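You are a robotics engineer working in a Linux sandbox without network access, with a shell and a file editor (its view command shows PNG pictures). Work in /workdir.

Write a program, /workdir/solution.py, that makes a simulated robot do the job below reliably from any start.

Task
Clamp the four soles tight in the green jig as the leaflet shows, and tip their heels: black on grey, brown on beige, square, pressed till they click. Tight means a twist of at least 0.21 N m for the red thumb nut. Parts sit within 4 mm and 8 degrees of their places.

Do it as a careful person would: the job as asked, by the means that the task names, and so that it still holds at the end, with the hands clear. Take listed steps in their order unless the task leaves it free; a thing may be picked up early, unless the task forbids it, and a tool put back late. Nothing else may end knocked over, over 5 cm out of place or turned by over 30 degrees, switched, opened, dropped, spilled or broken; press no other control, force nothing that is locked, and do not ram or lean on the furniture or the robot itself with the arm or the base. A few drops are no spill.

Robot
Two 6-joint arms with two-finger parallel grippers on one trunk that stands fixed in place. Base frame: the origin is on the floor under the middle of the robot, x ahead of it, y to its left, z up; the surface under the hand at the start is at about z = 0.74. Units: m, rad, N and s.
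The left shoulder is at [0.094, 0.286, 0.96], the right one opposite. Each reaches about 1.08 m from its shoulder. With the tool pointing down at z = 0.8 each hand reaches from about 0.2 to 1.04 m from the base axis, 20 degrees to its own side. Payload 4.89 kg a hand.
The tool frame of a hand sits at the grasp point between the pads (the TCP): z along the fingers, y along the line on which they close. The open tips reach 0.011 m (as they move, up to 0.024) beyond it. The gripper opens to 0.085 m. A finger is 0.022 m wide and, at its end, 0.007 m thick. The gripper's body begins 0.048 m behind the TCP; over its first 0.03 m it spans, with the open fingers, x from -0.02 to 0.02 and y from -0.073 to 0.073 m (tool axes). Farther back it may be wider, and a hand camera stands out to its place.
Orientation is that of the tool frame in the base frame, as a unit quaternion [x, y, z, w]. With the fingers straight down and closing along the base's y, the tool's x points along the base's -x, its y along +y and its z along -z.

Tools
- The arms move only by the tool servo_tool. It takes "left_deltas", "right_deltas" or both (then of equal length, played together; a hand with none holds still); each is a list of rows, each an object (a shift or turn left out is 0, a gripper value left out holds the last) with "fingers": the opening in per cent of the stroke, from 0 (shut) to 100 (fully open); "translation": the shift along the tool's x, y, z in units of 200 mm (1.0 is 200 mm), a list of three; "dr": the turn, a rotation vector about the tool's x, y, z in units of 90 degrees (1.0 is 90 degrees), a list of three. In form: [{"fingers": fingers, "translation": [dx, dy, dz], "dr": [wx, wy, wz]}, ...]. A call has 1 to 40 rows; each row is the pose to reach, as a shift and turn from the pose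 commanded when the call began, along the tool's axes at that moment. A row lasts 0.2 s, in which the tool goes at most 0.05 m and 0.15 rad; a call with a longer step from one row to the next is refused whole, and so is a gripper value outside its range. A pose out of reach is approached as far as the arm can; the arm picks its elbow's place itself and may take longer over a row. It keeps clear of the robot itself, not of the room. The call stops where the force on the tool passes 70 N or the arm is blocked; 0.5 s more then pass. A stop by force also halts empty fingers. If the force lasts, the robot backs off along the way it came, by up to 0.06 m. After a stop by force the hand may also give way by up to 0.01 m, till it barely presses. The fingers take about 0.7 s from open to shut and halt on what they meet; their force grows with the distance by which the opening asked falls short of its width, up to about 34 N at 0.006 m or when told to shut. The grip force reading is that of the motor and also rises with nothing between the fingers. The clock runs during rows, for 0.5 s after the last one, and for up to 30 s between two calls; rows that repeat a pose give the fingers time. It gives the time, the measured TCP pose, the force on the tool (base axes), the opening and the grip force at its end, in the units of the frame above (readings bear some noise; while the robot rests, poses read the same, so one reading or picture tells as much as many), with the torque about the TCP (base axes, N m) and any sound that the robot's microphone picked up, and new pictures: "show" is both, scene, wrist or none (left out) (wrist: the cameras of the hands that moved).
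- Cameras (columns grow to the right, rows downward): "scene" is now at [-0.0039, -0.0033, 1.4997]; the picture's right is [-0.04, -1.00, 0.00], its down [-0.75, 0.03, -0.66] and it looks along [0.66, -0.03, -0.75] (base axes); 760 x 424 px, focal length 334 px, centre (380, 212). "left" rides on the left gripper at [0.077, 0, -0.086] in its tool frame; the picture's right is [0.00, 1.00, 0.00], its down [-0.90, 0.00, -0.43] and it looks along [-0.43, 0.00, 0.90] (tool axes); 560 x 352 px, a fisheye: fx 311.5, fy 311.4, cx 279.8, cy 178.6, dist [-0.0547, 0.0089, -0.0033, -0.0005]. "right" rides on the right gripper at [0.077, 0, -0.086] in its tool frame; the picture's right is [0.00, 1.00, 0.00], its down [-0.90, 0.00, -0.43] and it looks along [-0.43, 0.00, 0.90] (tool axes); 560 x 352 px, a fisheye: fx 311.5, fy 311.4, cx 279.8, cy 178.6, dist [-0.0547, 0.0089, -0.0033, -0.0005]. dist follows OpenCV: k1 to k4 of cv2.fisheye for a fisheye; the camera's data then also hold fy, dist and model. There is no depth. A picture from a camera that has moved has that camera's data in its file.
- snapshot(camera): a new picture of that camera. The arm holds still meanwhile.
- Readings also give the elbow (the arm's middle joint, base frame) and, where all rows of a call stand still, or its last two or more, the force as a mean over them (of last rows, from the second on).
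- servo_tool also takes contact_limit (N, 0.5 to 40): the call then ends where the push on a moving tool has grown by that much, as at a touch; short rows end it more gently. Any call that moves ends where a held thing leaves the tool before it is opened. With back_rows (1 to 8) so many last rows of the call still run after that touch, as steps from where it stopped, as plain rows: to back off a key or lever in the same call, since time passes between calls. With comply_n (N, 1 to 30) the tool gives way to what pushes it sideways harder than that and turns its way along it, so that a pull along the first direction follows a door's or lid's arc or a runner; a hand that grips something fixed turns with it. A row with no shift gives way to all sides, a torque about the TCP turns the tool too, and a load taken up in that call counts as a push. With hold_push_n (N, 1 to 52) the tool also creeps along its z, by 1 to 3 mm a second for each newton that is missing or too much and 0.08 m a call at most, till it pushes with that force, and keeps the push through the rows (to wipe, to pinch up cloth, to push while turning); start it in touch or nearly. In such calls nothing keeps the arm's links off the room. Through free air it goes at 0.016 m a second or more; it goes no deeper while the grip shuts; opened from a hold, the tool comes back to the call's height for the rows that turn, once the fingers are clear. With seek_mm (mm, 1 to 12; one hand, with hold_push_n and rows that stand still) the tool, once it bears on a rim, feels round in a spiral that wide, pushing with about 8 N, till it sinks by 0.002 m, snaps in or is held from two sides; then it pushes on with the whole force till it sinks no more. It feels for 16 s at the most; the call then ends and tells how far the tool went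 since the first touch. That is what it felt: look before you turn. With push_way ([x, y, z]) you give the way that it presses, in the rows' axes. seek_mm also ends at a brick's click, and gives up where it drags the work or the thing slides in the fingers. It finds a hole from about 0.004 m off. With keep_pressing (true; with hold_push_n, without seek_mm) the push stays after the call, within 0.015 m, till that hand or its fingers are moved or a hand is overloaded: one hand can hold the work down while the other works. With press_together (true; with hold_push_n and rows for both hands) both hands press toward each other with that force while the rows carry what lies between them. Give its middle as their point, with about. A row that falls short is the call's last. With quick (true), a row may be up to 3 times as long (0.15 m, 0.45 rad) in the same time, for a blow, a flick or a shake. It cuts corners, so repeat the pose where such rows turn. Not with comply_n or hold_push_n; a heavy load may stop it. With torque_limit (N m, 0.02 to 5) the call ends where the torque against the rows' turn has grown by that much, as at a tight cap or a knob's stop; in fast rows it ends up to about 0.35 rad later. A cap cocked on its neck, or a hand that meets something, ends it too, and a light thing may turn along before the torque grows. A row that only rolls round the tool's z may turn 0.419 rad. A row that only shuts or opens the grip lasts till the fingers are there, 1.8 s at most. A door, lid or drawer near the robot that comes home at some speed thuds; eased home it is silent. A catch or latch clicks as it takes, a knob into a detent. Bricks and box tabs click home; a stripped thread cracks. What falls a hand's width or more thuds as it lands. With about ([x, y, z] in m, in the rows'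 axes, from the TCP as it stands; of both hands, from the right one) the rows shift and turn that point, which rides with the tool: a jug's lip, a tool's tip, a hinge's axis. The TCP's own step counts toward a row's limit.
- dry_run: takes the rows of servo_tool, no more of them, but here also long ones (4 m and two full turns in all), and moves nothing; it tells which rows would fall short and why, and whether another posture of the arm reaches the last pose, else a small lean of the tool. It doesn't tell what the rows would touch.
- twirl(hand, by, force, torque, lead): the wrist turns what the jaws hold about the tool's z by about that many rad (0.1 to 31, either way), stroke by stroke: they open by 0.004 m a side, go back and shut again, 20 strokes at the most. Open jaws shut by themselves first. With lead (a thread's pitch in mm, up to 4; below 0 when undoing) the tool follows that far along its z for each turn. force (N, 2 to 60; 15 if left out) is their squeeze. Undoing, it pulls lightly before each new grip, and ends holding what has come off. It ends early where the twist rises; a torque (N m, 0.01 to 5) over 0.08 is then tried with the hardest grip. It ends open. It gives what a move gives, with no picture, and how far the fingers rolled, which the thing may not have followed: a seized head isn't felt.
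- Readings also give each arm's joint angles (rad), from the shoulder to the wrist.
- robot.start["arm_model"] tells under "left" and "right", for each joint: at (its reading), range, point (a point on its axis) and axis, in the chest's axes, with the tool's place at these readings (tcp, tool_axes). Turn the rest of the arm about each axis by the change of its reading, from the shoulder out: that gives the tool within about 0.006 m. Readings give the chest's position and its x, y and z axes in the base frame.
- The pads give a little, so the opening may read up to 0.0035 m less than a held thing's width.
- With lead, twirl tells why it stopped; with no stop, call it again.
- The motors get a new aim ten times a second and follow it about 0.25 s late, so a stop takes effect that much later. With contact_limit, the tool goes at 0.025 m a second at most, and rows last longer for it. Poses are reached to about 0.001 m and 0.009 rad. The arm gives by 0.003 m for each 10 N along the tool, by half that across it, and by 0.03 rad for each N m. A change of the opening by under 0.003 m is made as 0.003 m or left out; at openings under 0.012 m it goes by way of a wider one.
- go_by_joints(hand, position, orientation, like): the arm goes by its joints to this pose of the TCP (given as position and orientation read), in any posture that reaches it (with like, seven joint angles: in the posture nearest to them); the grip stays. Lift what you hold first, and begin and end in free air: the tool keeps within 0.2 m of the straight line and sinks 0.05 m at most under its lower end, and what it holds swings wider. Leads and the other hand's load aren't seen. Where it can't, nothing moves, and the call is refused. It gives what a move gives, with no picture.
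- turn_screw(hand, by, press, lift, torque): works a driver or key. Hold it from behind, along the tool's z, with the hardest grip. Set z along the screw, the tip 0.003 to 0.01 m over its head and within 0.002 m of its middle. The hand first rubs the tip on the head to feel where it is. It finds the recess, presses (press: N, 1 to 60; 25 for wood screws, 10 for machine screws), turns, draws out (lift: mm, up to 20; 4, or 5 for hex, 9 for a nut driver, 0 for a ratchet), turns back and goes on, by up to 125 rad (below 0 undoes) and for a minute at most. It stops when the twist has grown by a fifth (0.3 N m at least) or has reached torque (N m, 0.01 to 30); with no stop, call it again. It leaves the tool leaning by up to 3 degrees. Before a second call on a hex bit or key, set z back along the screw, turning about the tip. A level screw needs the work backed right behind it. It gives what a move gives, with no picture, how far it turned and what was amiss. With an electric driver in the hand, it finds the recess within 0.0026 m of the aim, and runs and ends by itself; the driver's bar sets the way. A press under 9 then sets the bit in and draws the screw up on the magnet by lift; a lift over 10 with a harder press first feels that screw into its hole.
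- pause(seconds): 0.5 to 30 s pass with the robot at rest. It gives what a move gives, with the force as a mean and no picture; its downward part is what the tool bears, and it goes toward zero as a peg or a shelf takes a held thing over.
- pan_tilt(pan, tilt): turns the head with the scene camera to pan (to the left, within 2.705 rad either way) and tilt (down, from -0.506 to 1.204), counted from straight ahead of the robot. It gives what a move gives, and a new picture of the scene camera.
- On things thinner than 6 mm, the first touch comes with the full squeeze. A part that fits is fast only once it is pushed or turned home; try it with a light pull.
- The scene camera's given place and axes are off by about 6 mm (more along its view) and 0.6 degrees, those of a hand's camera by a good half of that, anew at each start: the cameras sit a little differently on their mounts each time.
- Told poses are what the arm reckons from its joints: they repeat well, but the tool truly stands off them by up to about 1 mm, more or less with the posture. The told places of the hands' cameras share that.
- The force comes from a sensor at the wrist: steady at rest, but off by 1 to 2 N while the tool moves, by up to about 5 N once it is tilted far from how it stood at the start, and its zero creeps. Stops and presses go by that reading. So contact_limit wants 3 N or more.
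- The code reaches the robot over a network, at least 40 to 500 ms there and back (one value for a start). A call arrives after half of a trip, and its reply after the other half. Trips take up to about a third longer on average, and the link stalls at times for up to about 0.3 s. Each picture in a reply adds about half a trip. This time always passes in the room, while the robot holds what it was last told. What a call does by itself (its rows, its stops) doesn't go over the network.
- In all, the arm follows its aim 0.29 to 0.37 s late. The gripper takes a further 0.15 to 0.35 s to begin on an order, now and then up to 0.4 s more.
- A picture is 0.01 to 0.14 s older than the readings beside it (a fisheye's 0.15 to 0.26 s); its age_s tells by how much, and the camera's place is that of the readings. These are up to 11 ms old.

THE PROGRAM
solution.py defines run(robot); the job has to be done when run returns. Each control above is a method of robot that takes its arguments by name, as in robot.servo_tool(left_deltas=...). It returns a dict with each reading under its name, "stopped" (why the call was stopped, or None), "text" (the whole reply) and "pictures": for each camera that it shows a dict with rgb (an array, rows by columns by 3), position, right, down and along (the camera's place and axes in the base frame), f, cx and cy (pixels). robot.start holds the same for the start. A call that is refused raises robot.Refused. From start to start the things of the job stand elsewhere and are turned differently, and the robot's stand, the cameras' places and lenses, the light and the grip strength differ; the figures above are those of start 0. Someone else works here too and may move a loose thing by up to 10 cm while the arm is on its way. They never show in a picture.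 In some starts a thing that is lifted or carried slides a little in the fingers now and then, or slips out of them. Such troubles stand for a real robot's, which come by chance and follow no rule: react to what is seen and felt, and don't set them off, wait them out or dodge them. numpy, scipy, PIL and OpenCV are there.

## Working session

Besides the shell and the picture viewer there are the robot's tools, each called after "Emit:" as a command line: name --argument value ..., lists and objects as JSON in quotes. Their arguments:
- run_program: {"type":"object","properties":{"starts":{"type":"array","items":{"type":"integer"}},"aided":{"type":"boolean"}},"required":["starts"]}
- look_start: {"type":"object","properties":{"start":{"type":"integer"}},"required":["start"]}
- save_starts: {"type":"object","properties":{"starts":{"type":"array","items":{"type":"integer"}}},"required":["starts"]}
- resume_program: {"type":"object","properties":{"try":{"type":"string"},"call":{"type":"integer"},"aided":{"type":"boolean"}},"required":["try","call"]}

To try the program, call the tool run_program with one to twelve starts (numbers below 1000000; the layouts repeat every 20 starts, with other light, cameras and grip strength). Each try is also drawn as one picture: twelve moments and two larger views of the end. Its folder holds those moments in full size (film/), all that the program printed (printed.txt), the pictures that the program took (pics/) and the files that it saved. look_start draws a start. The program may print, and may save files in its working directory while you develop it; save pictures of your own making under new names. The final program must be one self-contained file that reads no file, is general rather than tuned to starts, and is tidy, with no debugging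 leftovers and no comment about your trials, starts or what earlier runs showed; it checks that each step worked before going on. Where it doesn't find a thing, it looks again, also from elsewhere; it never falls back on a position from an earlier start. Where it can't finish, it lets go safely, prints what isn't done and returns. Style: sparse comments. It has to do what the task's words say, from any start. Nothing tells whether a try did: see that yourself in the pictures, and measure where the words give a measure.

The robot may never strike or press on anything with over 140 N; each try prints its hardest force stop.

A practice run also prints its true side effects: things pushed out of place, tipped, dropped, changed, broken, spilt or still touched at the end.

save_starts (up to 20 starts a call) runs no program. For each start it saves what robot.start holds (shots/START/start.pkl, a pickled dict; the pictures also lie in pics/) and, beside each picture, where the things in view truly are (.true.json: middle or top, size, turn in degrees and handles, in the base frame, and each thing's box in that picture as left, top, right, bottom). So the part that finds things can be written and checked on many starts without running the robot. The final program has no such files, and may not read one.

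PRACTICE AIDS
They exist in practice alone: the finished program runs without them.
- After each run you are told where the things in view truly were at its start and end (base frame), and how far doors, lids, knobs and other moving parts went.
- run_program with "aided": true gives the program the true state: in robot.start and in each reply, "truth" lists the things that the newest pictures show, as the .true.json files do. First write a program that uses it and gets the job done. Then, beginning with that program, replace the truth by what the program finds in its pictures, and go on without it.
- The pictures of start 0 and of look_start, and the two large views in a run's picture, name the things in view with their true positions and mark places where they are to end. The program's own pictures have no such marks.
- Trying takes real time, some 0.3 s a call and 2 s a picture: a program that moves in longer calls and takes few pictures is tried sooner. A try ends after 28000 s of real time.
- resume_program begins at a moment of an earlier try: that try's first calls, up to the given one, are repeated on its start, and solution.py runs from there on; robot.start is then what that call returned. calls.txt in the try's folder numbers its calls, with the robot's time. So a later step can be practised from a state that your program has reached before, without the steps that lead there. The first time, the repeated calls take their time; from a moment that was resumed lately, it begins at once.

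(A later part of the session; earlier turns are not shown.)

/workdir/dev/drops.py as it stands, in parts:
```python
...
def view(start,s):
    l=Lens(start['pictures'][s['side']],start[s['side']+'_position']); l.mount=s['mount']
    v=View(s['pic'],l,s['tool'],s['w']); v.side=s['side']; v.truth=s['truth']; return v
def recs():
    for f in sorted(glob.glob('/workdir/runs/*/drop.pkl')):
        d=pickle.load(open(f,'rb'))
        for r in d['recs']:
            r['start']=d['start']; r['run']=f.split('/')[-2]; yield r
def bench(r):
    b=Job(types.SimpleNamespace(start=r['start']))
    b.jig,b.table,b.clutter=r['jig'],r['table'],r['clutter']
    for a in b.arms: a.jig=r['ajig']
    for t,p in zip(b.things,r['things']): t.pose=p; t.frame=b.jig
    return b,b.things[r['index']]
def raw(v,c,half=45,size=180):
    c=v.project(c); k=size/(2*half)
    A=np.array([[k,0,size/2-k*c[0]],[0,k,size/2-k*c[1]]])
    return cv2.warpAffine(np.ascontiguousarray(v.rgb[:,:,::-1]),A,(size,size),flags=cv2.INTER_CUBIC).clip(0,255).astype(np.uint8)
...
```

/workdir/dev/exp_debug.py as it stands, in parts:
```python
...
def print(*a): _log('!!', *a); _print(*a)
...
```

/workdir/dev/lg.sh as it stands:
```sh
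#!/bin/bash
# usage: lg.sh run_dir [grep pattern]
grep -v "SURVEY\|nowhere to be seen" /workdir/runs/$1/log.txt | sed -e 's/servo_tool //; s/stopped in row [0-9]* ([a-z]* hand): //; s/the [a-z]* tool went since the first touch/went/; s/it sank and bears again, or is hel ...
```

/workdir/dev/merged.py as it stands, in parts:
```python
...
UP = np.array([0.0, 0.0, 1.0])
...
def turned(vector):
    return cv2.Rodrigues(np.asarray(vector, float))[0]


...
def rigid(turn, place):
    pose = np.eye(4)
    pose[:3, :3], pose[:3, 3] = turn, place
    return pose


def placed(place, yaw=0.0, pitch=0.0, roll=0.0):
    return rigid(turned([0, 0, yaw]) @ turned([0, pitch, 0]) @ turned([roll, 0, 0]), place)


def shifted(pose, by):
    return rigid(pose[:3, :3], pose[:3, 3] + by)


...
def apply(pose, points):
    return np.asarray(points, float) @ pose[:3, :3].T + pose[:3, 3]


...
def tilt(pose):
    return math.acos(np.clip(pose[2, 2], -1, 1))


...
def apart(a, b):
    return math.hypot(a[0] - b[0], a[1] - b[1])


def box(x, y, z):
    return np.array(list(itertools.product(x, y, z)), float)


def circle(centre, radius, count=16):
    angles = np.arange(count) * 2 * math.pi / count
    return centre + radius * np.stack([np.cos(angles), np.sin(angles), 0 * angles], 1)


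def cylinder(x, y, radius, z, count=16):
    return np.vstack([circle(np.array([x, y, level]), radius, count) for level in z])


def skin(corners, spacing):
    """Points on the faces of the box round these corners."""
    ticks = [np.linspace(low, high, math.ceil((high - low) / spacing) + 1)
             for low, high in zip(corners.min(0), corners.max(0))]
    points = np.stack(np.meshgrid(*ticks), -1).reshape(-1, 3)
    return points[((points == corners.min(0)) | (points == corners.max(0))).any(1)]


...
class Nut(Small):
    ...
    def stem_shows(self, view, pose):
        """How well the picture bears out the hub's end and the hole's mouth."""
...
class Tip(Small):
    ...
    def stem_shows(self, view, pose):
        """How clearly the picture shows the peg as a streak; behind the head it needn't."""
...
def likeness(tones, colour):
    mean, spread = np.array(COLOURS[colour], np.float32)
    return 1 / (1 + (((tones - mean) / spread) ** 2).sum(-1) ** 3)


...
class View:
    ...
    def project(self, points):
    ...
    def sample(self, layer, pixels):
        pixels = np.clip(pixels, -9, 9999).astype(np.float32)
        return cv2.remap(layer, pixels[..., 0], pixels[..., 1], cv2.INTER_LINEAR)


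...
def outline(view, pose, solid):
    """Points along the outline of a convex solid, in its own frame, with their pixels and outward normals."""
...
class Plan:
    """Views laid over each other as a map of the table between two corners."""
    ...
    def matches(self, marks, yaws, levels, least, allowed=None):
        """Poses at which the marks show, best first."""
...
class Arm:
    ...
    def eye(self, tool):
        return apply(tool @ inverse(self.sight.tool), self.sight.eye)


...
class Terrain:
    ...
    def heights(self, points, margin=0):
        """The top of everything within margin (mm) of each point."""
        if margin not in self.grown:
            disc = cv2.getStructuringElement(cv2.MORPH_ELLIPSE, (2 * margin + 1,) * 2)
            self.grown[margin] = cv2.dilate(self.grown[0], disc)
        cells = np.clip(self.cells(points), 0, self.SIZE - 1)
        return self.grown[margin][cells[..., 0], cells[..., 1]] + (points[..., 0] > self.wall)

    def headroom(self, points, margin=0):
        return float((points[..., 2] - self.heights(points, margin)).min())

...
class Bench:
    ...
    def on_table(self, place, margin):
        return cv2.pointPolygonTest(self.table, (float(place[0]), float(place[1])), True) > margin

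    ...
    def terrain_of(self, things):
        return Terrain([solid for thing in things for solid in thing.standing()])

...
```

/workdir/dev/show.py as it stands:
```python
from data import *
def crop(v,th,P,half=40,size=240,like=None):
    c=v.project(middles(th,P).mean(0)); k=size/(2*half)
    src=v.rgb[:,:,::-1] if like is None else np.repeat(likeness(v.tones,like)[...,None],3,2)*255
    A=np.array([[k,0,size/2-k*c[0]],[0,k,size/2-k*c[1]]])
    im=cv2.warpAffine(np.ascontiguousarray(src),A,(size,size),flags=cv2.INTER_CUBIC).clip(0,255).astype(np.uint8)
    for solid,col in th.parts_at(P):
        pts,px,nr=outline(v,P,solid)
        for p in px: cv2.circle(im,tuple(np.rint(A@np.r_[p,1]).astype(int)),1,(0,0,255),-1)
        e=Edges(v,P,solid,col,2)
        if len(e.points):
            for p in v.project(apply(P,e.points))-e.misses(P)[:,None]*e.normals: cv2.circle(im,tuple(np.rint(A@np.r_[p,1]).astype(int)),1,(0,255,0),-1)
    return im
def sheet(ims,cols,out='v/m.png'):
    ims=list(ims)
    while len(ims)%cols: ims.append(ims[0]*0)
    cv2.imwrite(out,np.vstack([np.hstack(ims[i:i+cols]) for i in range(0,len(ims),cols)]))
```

View /workdir/v/m.png

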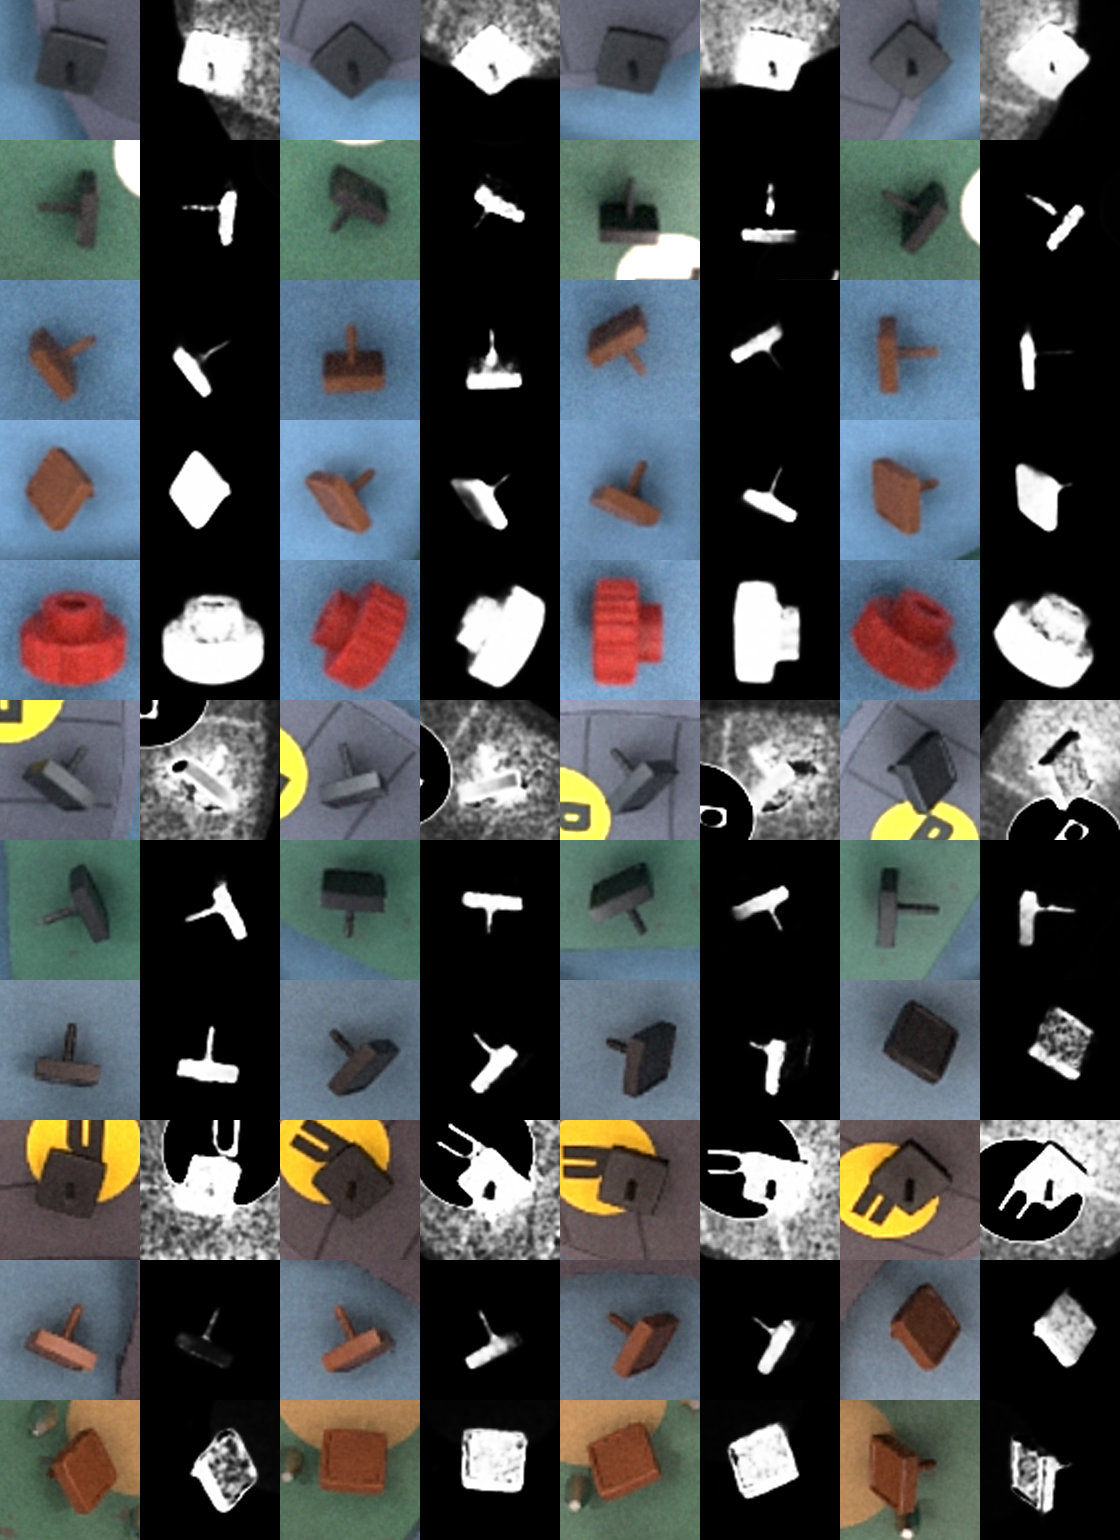

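```bash
cd /workdir && cat > dev/t_sil.py <<'E'
from drops import *
def grain(view):
    if not hasattr(view,'_g'):
        dx,dy=(cv2.Sobel(view.tones,-1,*o,scale=1/8) for o in ((1,0),(0,1)))
        t=np.stack([(dx*dx).sum(-1),2*(dx*dy).sum(-1),(dy*dy).sum(-1)],-1)
        view._g=t/(t[...,:1]+t[...,2:]+EPS**2)*view.open[...,None]
    return view._g
EPS=.04
def silhouette(view,pose,solids):
    rims=[outline(view,pose,s)[1:] for s in solids]
    px,nr=[],[]
    for (p,n),(q,m) in zip(rims,rims[::-1]):
        out=((p[:,None]-q)*m).sum(-1).max(1)>.5
        px.append(p[out]); nr.append(n[out])
    return np.vstack(px),np.vstack(nr)
def slide(views,pose,solids,step,count):
    ticks=np.arange(-count,count+1)*step
    shifts=np.stack(np.meshgrid(ticks,ticks,ticks),-1).reshape(-1,3)
    total=0
    for v in views:
        px,nr=silhouette(v,pose,solids)
        moves=v.project(pose[:3,3]+shifts)-v.project(pose[:3,3])
        half=np.abs(moves).max(); n=int(min(15,max(3,half/1.2))); t=np.linspace(-half,half,2*n+1)
        grid=np.stack(np.meshgrid(t,t),-1).reshape(-1,1,2)
        w=np.stack([nr[:,0]**2,nr[:,0]*nr[:,1],nr[:,1]**2],1).astype(np.float32)
        sc=v.sample(grain(v),grid+px).reshape(len(grid),-1)@w.ravel()/len(px)
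        total=total+v.sample(sc.reshape(2*n+1,-1),((moves/half+1)*n)[None])[0]
    i=total.argmax()
    return total[i]/len(views),shifted(pose,shifts[i])
def tumble(views,th,place,solids):
    c=[]
    for pitch in np.radians([0,30,56,90,124,150,180]):
        flat=abs(np.sin(pitch))<.1
        for yaw in np.radians(np.arange(0,90 if flat else 360,15)):
            c.append(slide(views,placed(place,yaw,pitch),solids,.0012,7))
    c.sort(key=lambda x:-x[0]); out=[]
    for sc,P in c[:4]:
        for a in (.16,.08,.04):
            sc,P=slide(views,P,solids,.0004,3)
            for ax in np.vstack([np.eye(3),-np.eye(3)]):
                s2,P2=slide(views,P@rigid(turned(a*ax),0),solids,.0004,3)
                if s2>sc: sc,P=s2,P2
        out.append((sc,P))
    return max(out,key=lambda x:x[0])
TIP=[np.vstack([box((-x, x), (-y, y), (-0.0023, 0.0023)) for x, y in ((0.0088, 0.008), (0.008, 0.0088))]),cylinder(0,0,.0015,(-.0143,0),8)]
NUT=[cylinder(0, 0, 0.0148, (-0.0056, 0.0062), 24), cylinder(0, 0, 0.008, (-0.0126, 0))]
def draw(v,P,solids,half=35,size=140):
    im=np.clip(raw(v,P[:3,3],half,size)*1.5,0,255).astype(np.uint8); c=v.project(P[:3,3])
    for p in silhouette(v,P,solids)[0]: cv2.circle(im,tuple(np.rint((p-c)*size/2/half+size/2).astype(int)),1,(0,255,255),-1)
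    return im
if __name__=='__main__':
  rng=np.random.default_rng(0); ims=[]
  for i,r in enumerate(recs()):
    if not r['near']: continue
    b,th=bench(r); vs=[view(r['start'],s) for s in r['near']]; far=[view(r['start'],s) for s in r['far']]
    c=np.array(r['truth']['centre']); tl=r['truth']['tilt']; off=.006 if isinstance(th,Tip) else .0033; S=TIP if isinstance(th,Tip) else NUT
    line='%2d %s %3d'%(i,th.name,tl)
    for k,ss in enumerate((vs[:2],vs,far)):
        G=c+np.r_[rng.normal(0,.0015,2),off*np.cos(np.radians(tl))+rng.normal(0,.002)]
        t0=time.time(); sc,Q=tumble(ss,th,G,S); dt=time.time()-t0
        e=[np.mean([th.stem_shows(v,P) for v in ss]) for P in (Q,Q@placed([0,0,0],0,np.pi))]
        if e[1]>e[0] and abs(Q[2,2])>.9: Q=Q@placed([0,0,0],0,np.pi)
        err=(apply(Q,[0,0,-off])-c)*1000
        line+=' | %3.0f q%.2f e%4.1f %.1fs'%(np.degrees(tilt(Q)),sc,np.linalg.norm(err),dt)
        if k==1: ims+=[draw(v,Q,S) for v in vs]
    print(line)
  sheet(ims,8)
E
python3 dev/t_sil.py
```

```text
 0 black tip 180 | 173 q0.93 e 0.5 0.7s | 178 q0.94 e 0.3 1.2s | 178 q0.93 e 0.7 0.6s
 1 black tip 175 | 173 q0.85 e 1.7 0.6s | 175 q0.81 e 1.1 1.2s | 178 q0.86 e 0.8 0.7s
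 5 black tip  90 |  90 q0.81 e 2.6 0.6s |  90 q0.81 e 2.0 1.2s |  90 q0.77 e 2.7 0.7s
10 black tip 180 | 175 q0.91 e 0.4 0.6s | 175 q0.91 e 0.6 1.1s | 162 q0.91 e 2.7 0.6s
11 brown tip  90 |  90 q0.88 e 0.7 0.6s |  90 q0.87 e 1.1 1.2s |  90 q0.81 e 0.9 0.6s
12 brown tip  56 |  54 q0.92 e 1.4 0.6s |  54 q0.90 e 0.9 1.2s |  56 q0.90 e 1.0 0.6s
13 red nut   5 |   2 q0.93 e 1.1 0.7s |   5 q0.93 e 0.7 1.4s |  12 q0.94 e 0.8 0.8s
14 red nut  90 |  90 q0.93 e 1.1 0.7s |  90 q0.92 e 1.0 1.4s |   0 q0.00 e23.9 0.5s
15 black tip 180 | 172 q0.85 e 1.2 0.6s | 175 q0.86 e 0.6 1.1s |  10 q0.83 e11.6 0.6s
16 black tip  52 |  51 q0.70 e 0.5 0.6s |  50 q0.75 e 0.8 1.2s |  52 q0.74 e 0.4 0.7s
17 brown tip 169 | 166 q0.89 e 1.2 0.6s | 167 q0.89 e 0.4 1.1s | 173 q0.88 e 0.6 0.6s
18 brown tip 180 | 171 q0.94 e 1.3 0.6s | 177 q0.93 e 0.5 1.1s | 175 q0.91 e 1.0 0.6s
21 black tip  90 |  90 q0.85 e 1.2 0.6s |  91 q0.85 e 0.6 1.1s |  90 q0.84 e 1.2 0.6s
24 red nut   0 |   2 q0.94 e 1.1 0.7s |   0 q0.95 e 1.4 1.5s |  10 q0.96 e 1.3 0.8s
25 black tip  56 |  54 q0.88 e 0.8 0.7s |  55 q0.91 e 0.6 1.2s |  56 q0.91 e 1.7 0.6s
26 black tip 175 | 157 q0.81 e 2.3 0.6s | 175 q0.80 e 1.4 1.2s | 159 q0.76 e 2.0 0.7s
27 brown tip  56 |  54 q0.87 e 0.9 0.6s |  54 q0.90 e 0.7 1.2s |  50 q0.84 e 1.4 0.6s
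28 brown tip  56 |  56 q0.91 e 0.6 0.6s |  55 q0.89 e 0.7 1.2s |  56 q0.89 e 0.5 0.6s
29 red nut 177 |  42 q0.94 e 8.0 0.7s | 175 q0.93 e 1.0 1.4s |  11 q0.95 e 7.6 0.7s
```

```bash
cd /workdir && cat > dev/t_cand.py <<'E'
from t_sil import *
def inside(views,th,P):
    pts=apply(P,skin(th.parts[0][0],.003)*.7)
    return np.mean([likeness(v.sample(v.tones,v.project(pts)[None]),th.parts[0][1]).mean() for v in views])
for i,r in enumerate(recs()):
    b,th=bench(r); far=[view(r['start'],s) for s in r['far']]; S=TIP if isinstance(th,Tip) else NUT
    th.pose=None; solid=b.terrain_of(b.things)
    plan=Plan(far,r['at']-.3,r['at']+.3,.002)
    taken=[o.place for o in b.things if o.pose is not None and type(o) is type(th)]
    def allowed(p): return b.on_table(p[:3,3],-.01) and solid.heights(p[:3,3])<p[2,3]+.03 and all(apart(p[:3,3],t)>.01 for t in taken)
    marks=[(cylinder(0,0,.007 if isinstance(th,Tip) else .012,[.002]),th.marks[0][1])]
    line='%2d %s %s:'%(i,th.name,r['truth'] and r['truth']['tilt'])
    for P,sc in plan.matches(marks,[0],th.levels,.15,allowed)[:5]:
        q,Q=tumble(far,th,P[:3,3],S)
        t='T' if r['truth'] and apart(Q[:3,3],r['truth']['centre'])<.012 else ' '
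        line+=' [%s%.2f q%.2f c%.2f h%+.0f d%.0f]'%(t,sc,q,inside(far,th,Q),1000*solid.headroom(apply(Q,np.vstack(S))),100*apart(Q[:3,3],r['at']))
    print(line,flush=True)
E
time python3 dev/t_cand.py
```

```text
 0 black tip 180: [T0.85 q0.93 c0.98 h-13 d4] [ 0.54 q0.24 c0.36 h+17 d28] [ 0.54 q0.22 c0.31 h-11 d31] [ 0.54 q0.22 c0.35 h-14 d31] [ 0.49 q0.21 c0.34 h-6 d34]
 1 black tip 175: [T0.62 q0.86 c0.99 h+2 d5] [ 0.37 q0.46 c0.31 h-15 d16] [ 0.35 q0.47 c0.09 h-30 d17] [ 0.31 q0.49 c0.30 h-10 d1] [ 0.31 q0.57 c0.00 h-18 d3]
 2 brown tip None: [ 0.89 q0.93 c0.99 h-13 d6]
 3 brown tip None: [ 0.89 q0.59 c0.59 h-3 d19] [ 0.87 q0.46 c0.54 h+4 d19] [ 0.82 q0.92 c0.92 h-12 d4] [ 0.19 q0.31 c0.33 h+12 d17]
 4 red nut None: [ 0.69 q0.96 c0.80 h-1 d11] [ 0.35 q0.33 c0.22 h+56 d29]
 5 black tip 90: [ 0.59 q0.62 c0.65 h-44 d17] [ 0.29 q0.22 c0.12 h+25 d29] [T0.29 q0.77 c0.59 h+10 d2] [ 0.28 q0.26 c0.11 h+42 d30] [ 0.27 q0.21 c0.12 h+23 d30]
 6 brown tip None: [ 0.77 q0.56 c0.58 h-20 d26] [ 0.33 q0.72 c0.37 h+12 d1] [ 0.23 q0.23 c0.00 h+25 d29] [ 0.22 q0.23 c0.07 h+18 d28]
 7 brown tip None: [ 0.86 q0.90 c0.97 h-0 d5] [ 0.37 q0.48 c0.16 h+25 d11]
 8 red nut None: [ 0.85 q0.56 c0.80 h-27 d15] [ 0.84 q0.41 c0.64 h-10 d13] [ 0.76 q0.90 c0.93 h-2 d3]
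 9 red nut None: [ 0.66 q0.96 c0.92 h+3 d7] [ 0.48 q0.23 c0.14 h+13 d27] [ 0.34 q0.24 c0.14 h-21 d29]
10 black tip 180: [T0.88 q0.91 c0.99 h-0 d4] [ 0.75 q0.24 c0.40 h-2 d29] [ 0.71 q0.30 c0.28 h-41 d25] [ 0.70 q0.31 c0.34 h-16 d24] [ 0.62 q0.23 c0.38 h-30 d25]
11 brown tip 90: [T0.19 q0.81 c0.51 h+0 d5]
12 brown tip 56: [T0.82 q0.90 c0.99 h-1 d6]
13 red nut 5: [ 0.87 q0.29 c0.39 h+22 d20] [ 0.85 q0.32 c0.50 h-0 d21] [T0.68 q0.94 c0.93 h+4 d0]
14 red nut 90: [ 0.77 q0.55 c0.87 h-20 d11]
15 black tip 180: [T0.84 q0.83 c0.97 h-5 d2] [ 0.72 q0.34 c0.54 h-13 d10] [ 0.64 q0.43 c0.67 h-39 d15] [ 0.61 q0.41 c0.63 h-51 d15] [ 0.61 q0.59 c0.50 h-7 d10]
16 black tip 52: [ 0.72 q0.21 c0.22 h-41 d31] [ 0.68 q0.24 c0.12 h-20 d29] [ 0.66 q0.24 c0.41 h+21 d19] [T0.46 q0.73 c0.79 h-0 d0] [ 0.40 q0.43 c0.08 h-13 d16]
17 brown tip 169: [ 0.90 q0.28 c0.46 h-9 d23] [T0.86 q0.88 c0.99 h-7 d4] [ 0.27 q0.54 c0.21 h-40 d12]
18 brown tip 180: [T0.88 q0.91 c0.99 h+10 d7] [ 0.21 q0.24 c0.00 h+24 d29]
19 red nut None: [ 0.84 q0.29 c0.26 h+41 d25] [ 0.83 q0.32 c0.29 h+0 d27] [ 0.75 q0.97 c0.86 h-10 d5]
20 red nut None: [ 0.79 q0.97 c0.91 h-7 d7] [ 0.76 q0.64 c0.52 h-7 d29] [ 0.49 q0.62 c0.52 h-7 d29] [ 0.36 q0.36 c0.23 h+12 d25] [ 0.32 q0.34 c0.17 h+26 d23]
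21 black tip 90: [ 0.67 q0.34 c0.14 h-28 d17] [ 0.62 q0.39 c0.61 h+2 d30] [ 0.41 q0.28 c0.23 h-5 d22] [ 0.40 q0.28 c0.24 h-19 d21] [ 0.36 q0.35 c0.08 h-13 d30]
22 black tip None: [ 0.90 q0.90 c1.00 h-1 d7] [ 0.42 q0.21 c0.11 h-26 d24] [ 0.37 q0.21 c0.09 h-7 d30] [ 0.37 q0.20 c0.16 h+22 d21] [ 0.36 q0.34 c0.09 h-35 d19]
23 red nut None: [ 0.63 q0.95 c0.87 h+12 d5]
24 red nut 0: [ 0.84 q0.28 c0.33 h+48 d13] [T0.75 q0.96 c0.92 h+7 d1] [ 0.70 q0.47 c0.84 h+6 d16]
25 black tip 56: [ 0.44 q0.24 c0.30 h+18 d18] [ 0.42 q0.30 c0.64 h-6 d17] [ 0.42 q0.20 c0.65 h+0 d21] [ 0.42 q0.33 c0.41 h+19 d14] [ 0.41 q0.35 c0.44 h+18 d16]
26 black tip 175: [T0.62 q0.76 c0.92 h-3 d2] [ 0.43 q0.47 c0.42 h-14 d14] [ 0.38 q0.40 c0.54 h-21 d16] [ 0.31 q0.54 c0.50 h-6 d5] [ 0.31 q0.35 c0.16 h-16 d14]
27 brown tip 56: [ 0.90 q0.30 c0.43 h+17 d19] [ 0.30 q0.48 c0.18 h-41 d11]
28 brown tip 56: [T0.66 q0.89 c0.78 h+11 d2]
29 red nut 177: [ 0.86 q0.29 c0.33 h+42 d20] [ 0.79 q0.32 c0.43 h+16 d22] [T0.67 q0.95 c0.92 h-16 d5]
real	1m8.667s
user	1m8.645s
sys	0m0.160s
```

```bash
cd /workdir && cat > dev/t_tone.py <<'E'
from t_sil import *
import pickle
out={}
im=np.full((900,1600,3),255,np.uint8)
def plot(t,col,row):
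    for a in t:
        cv2.circle(im,(int(400+a[0]*350),int(225+450*row-a[1]*250)),1,col,-1); cv2.circle(im,(int(1200+a[0]*350),int(100+450*row-a[2]*140)),1,col,-1)
for i,r in enumerate(recs()):
    if not r['near']: continue
    b,th=bench(r); vs=[view(r['start'],s) for s in r['near']]; far=[view(r['start'],s) for s in r['far']]
    c=np.array(r['truth']['centre']); tl=r['truth']['tilt']; S=TIP if isinstance(th,Tip) else NUT
    sc,Q=tumble(vs,th,c+.005*np.cos(np.radians(tl))*UP,S); out[i]=Q
    if not isinstance(th,Tip): continue
    pts=apply(Q,skin(S[0],.002)*.75); row=int('brown' in th.name)
    t=np.vstack([v.sample(v.tones,v.project(pts)[None])[0] for v in far]); 
    g=np.vstack([v.sample(v.tones,v.project(circle(Q[:3,3],.02,40))[None])[0] for v in far])
    plot(g,(200,160,0),row); plot(t[::3],(0,0,0) if tl>150 else (0,0,255),row)
    print(i,th.name,tl,np.percentile(t,[10,50,90],axis=0).T.round(2).tolist() if 0 else np.percentile(t,[10,50,90],axis=0).T.ravel(),'bg',np.median(g,0))
for row in (0,1):
    cv2.line(im,(400,450*row),(400,450*row+450),(0,200,0)); cv2.line(im,(1200,450*row),(1200,450*row+450),(0,200,0)); cv2.line(im,(0,225+450*row),(800,225+450*row),(0,200,0)); cv2.line(im,(800,100+450*row),(1600,100+450*row),(0,200,0))
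cv2.imwrite('v/m.png',im); pickle.dump(out,open('dev/drop_poses.pkl','wb'))
E
python3 dev/t_tone.py
```

```text
0 black tip 180 [-0.05 -0.    0.02  0.04  0.07  0.11 -1.07 -0.91 -0.79] bg [-0.26  0.19 -0.13]
1 black tip 175 [-0.03 -0.01  0.01  0.05  0.07  0.09 -1.07 -0.91 -0.82] bg [-0.01  0.15 -0.37]
5 black tip 90 [-0.29 -0.1  -0.03 -0.06  0.01  0.05 -1.25 -0.82 -0.65] bg [-0.36 -0.11 -0.24]
10 black tip 180 [-0.06 -0.02 -0.    0.04  0.06  0.08 -0.94 -0.84 -0.75] bg [-0.38 -0.11 -0.22]
11 brown tip 90 [ 0.18  0.31  0.4  -0.2  -0.11  0.03 -0.63 -0.4  -0.18] bg [-0.26  0.19  0.04]
12 brown tip 56 [ 0.37  0.44  0.46 -0.27 -0.24 -0.16 -0.69 -0.61 -0.52] bg [-0.28  0.2  -0.06]
15 black tip 180 [-0.05 -0.02  0.    0.05  0.07  0.1  -1.15 -1.02 -0.89] bg [-0.29  0.18 -0.43]
16 black tip 52 [-0.03 -0.01  0.01  0.05  0.1   0.13 -1.35 -0.99 -0.42] bg [ 0.01  0.13 -0.39]
17 brown tip 169 [ 0.41  0.44  0.47 -0.32 -0.28 -0.23 -0.66 -0.54 -0.49] bg [ 0.    0.17 -0.33]
18 brown tip 180 [ 0.38  0.43  0.45 -0.29 -0.27 -0.24 -0.59 -0.49 -0.43] bg [-0.4  -0.1  -0.27]
21 black tip 90 [-0.36 -0.23 -0.01 -0.07 -0.    0.05 -1.68 -1.19 -0.71] bg [-0.37 -0.11 -0.23]
25 black tip 56 [-0.17 -0.09 -0.01  0.07  0.14  0.19 -1.29 -0.94 -0.69] bg [-0.27  0.19  0.05]
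26 black tip 175 [-0.01  0.01  0.05 -0.03  0.04  0.07 -0.9  -0.61 -0.49] bg [ 0.02  0.1  -0.28]
27 brown tip 56 [ 0.17  0.28  0.32 -0.15 -0.1   0.   -0.71 -0.33 -0.2 ] bg [-0.29  0.2  -0.1 ]
28 brown tip 56 [ 0.41  0.47  0.5  -0.45 -0.4  -0.31 -0.7  -0.62 -0.5 ] bg [-0.29 -0.13 -0.27]
```

```bash
cd /workdir && dev/lg.sh 023_start200 | grep -B7 -A12 "wasn't caught"
```

```text
[232 961s] TIGHTEN red nut [0.658 -0.0949 0.7913] cpu 45
[242 994s] twirl {'hand': 'right', 'by': 12, 'force': 15, 'torque': 0.3, 'lead': 1.25} right [0.6578 -0.095 0.8093] F [0.3, -0.2, -1.4] w 0.0451 fingers rolled: 0.122|strokes: 2|stopped: the
[246 1002s] saw red nut q0.89 [0.6581 -0.0947 0.7915] yaw 155 tilt 0.0 moved 0.4 seat [1.2 0.4 -1.3] 5.3 TRUE err [0.1 0.3 -0.8] yaw -0.0 tilt 0
[246 1002s] PUT black tip [0.806 -0.2317 0.7532] cpu 46
[248 1011s] saw left grey sole q0.94 [0.619 0.1433 0.7518] yaw -0 tilt 0.2 moved 0.6 seat [0.8 1. -0.2] -0.2 TRUE err [0. 0.5 -0.2] yaw -0.1 tilt 0
[250 1019s] saw black tip q0.69 [0.8064 -0.2312 0.7541] yaw -26 tilt 0.0 moved 1.1 TRUE err [0.4 -0.2 0.1] yaw 0.4 tilt 0
[250 1019s] take right [0.8064 -0.2312 0.7775] [-0.45 0. 0.] 0.028 -> [0.7244 0.143 0.8292] [-0. 0. -0.] 0.028 True
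[257 1032s] !! Trying to set a black tip on the left grey sole: the black tip wasn't caught.
[257 1032s] PUT black tip [0.8064 -0.2312 0.7541] cpu 49
[260 1045s] saw left grey sole q0.98 [0.6189 0.1432 0.7517] yaw -0 tilt 0.1 moved 0.2 seat [0.7 0.9 -0.3] -0.2 TRUE err [-0.1 0.4 -0.3] yaw -0.2 tilt 0
[262 1052s] saw black tip q0.76 [0.8062 -0.233 0.7541] yaw -25 tilt 0.0 moved 1.8 TRUE err [0.2 0. 0.1] yaw 0.6 tilt 0
[262 1052s] take right [0.8062 -0.233 0.7775] [-0.44 0. 0.] 0.028 -> [0.7244 0.143 0.8289] [-0. 0. -0.] 0.028 True
[265 1060s] held w 0.0181 off [-0.3 -0.2 0.1]
[268 1068s] hover off [-0.2 -0.1 14.5] w 0.0181 TRUE err [0.1 -0.2 -0.9] yaw -0.2 tilt 1
[269 1071s] {'cl': 3} right [0.7243 0.1431 0.8332] F [-0.1, -0.5, -1.0] w 0.0181 touch
[270 1081s] {'push': 10, 'seek_mm': 3} right [0.724 0.1441 0.828] F [0.2, -0.1, 0.0] w 0.0181 went: [-0.0003, 0.0011, -0.0037]|sank
[271 1083s] {'cl': 3} right [0.724 0.1441 0.828] F [0.8, -0.1, -0.5] w 0.0181 touch
[275 1091s] saw black tip q0.84 [0.7247 0.1439 0.8042] yaw 0 tilt 0.0 moved 0.6 seat [0.3 0.9 4.1] 0.5 TRUE err [0.7 -0.1 -0.8] yaw 0.3 tilt 2
[275 1091s] PRESS black tip [0.7247 0.1439 0.8042] cpu 52
[282 1110s] {'cl': 3} left [0.7246 0.1439 0.8305] F [0.7, -0.7, 0.9] w 0.0 touch
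```

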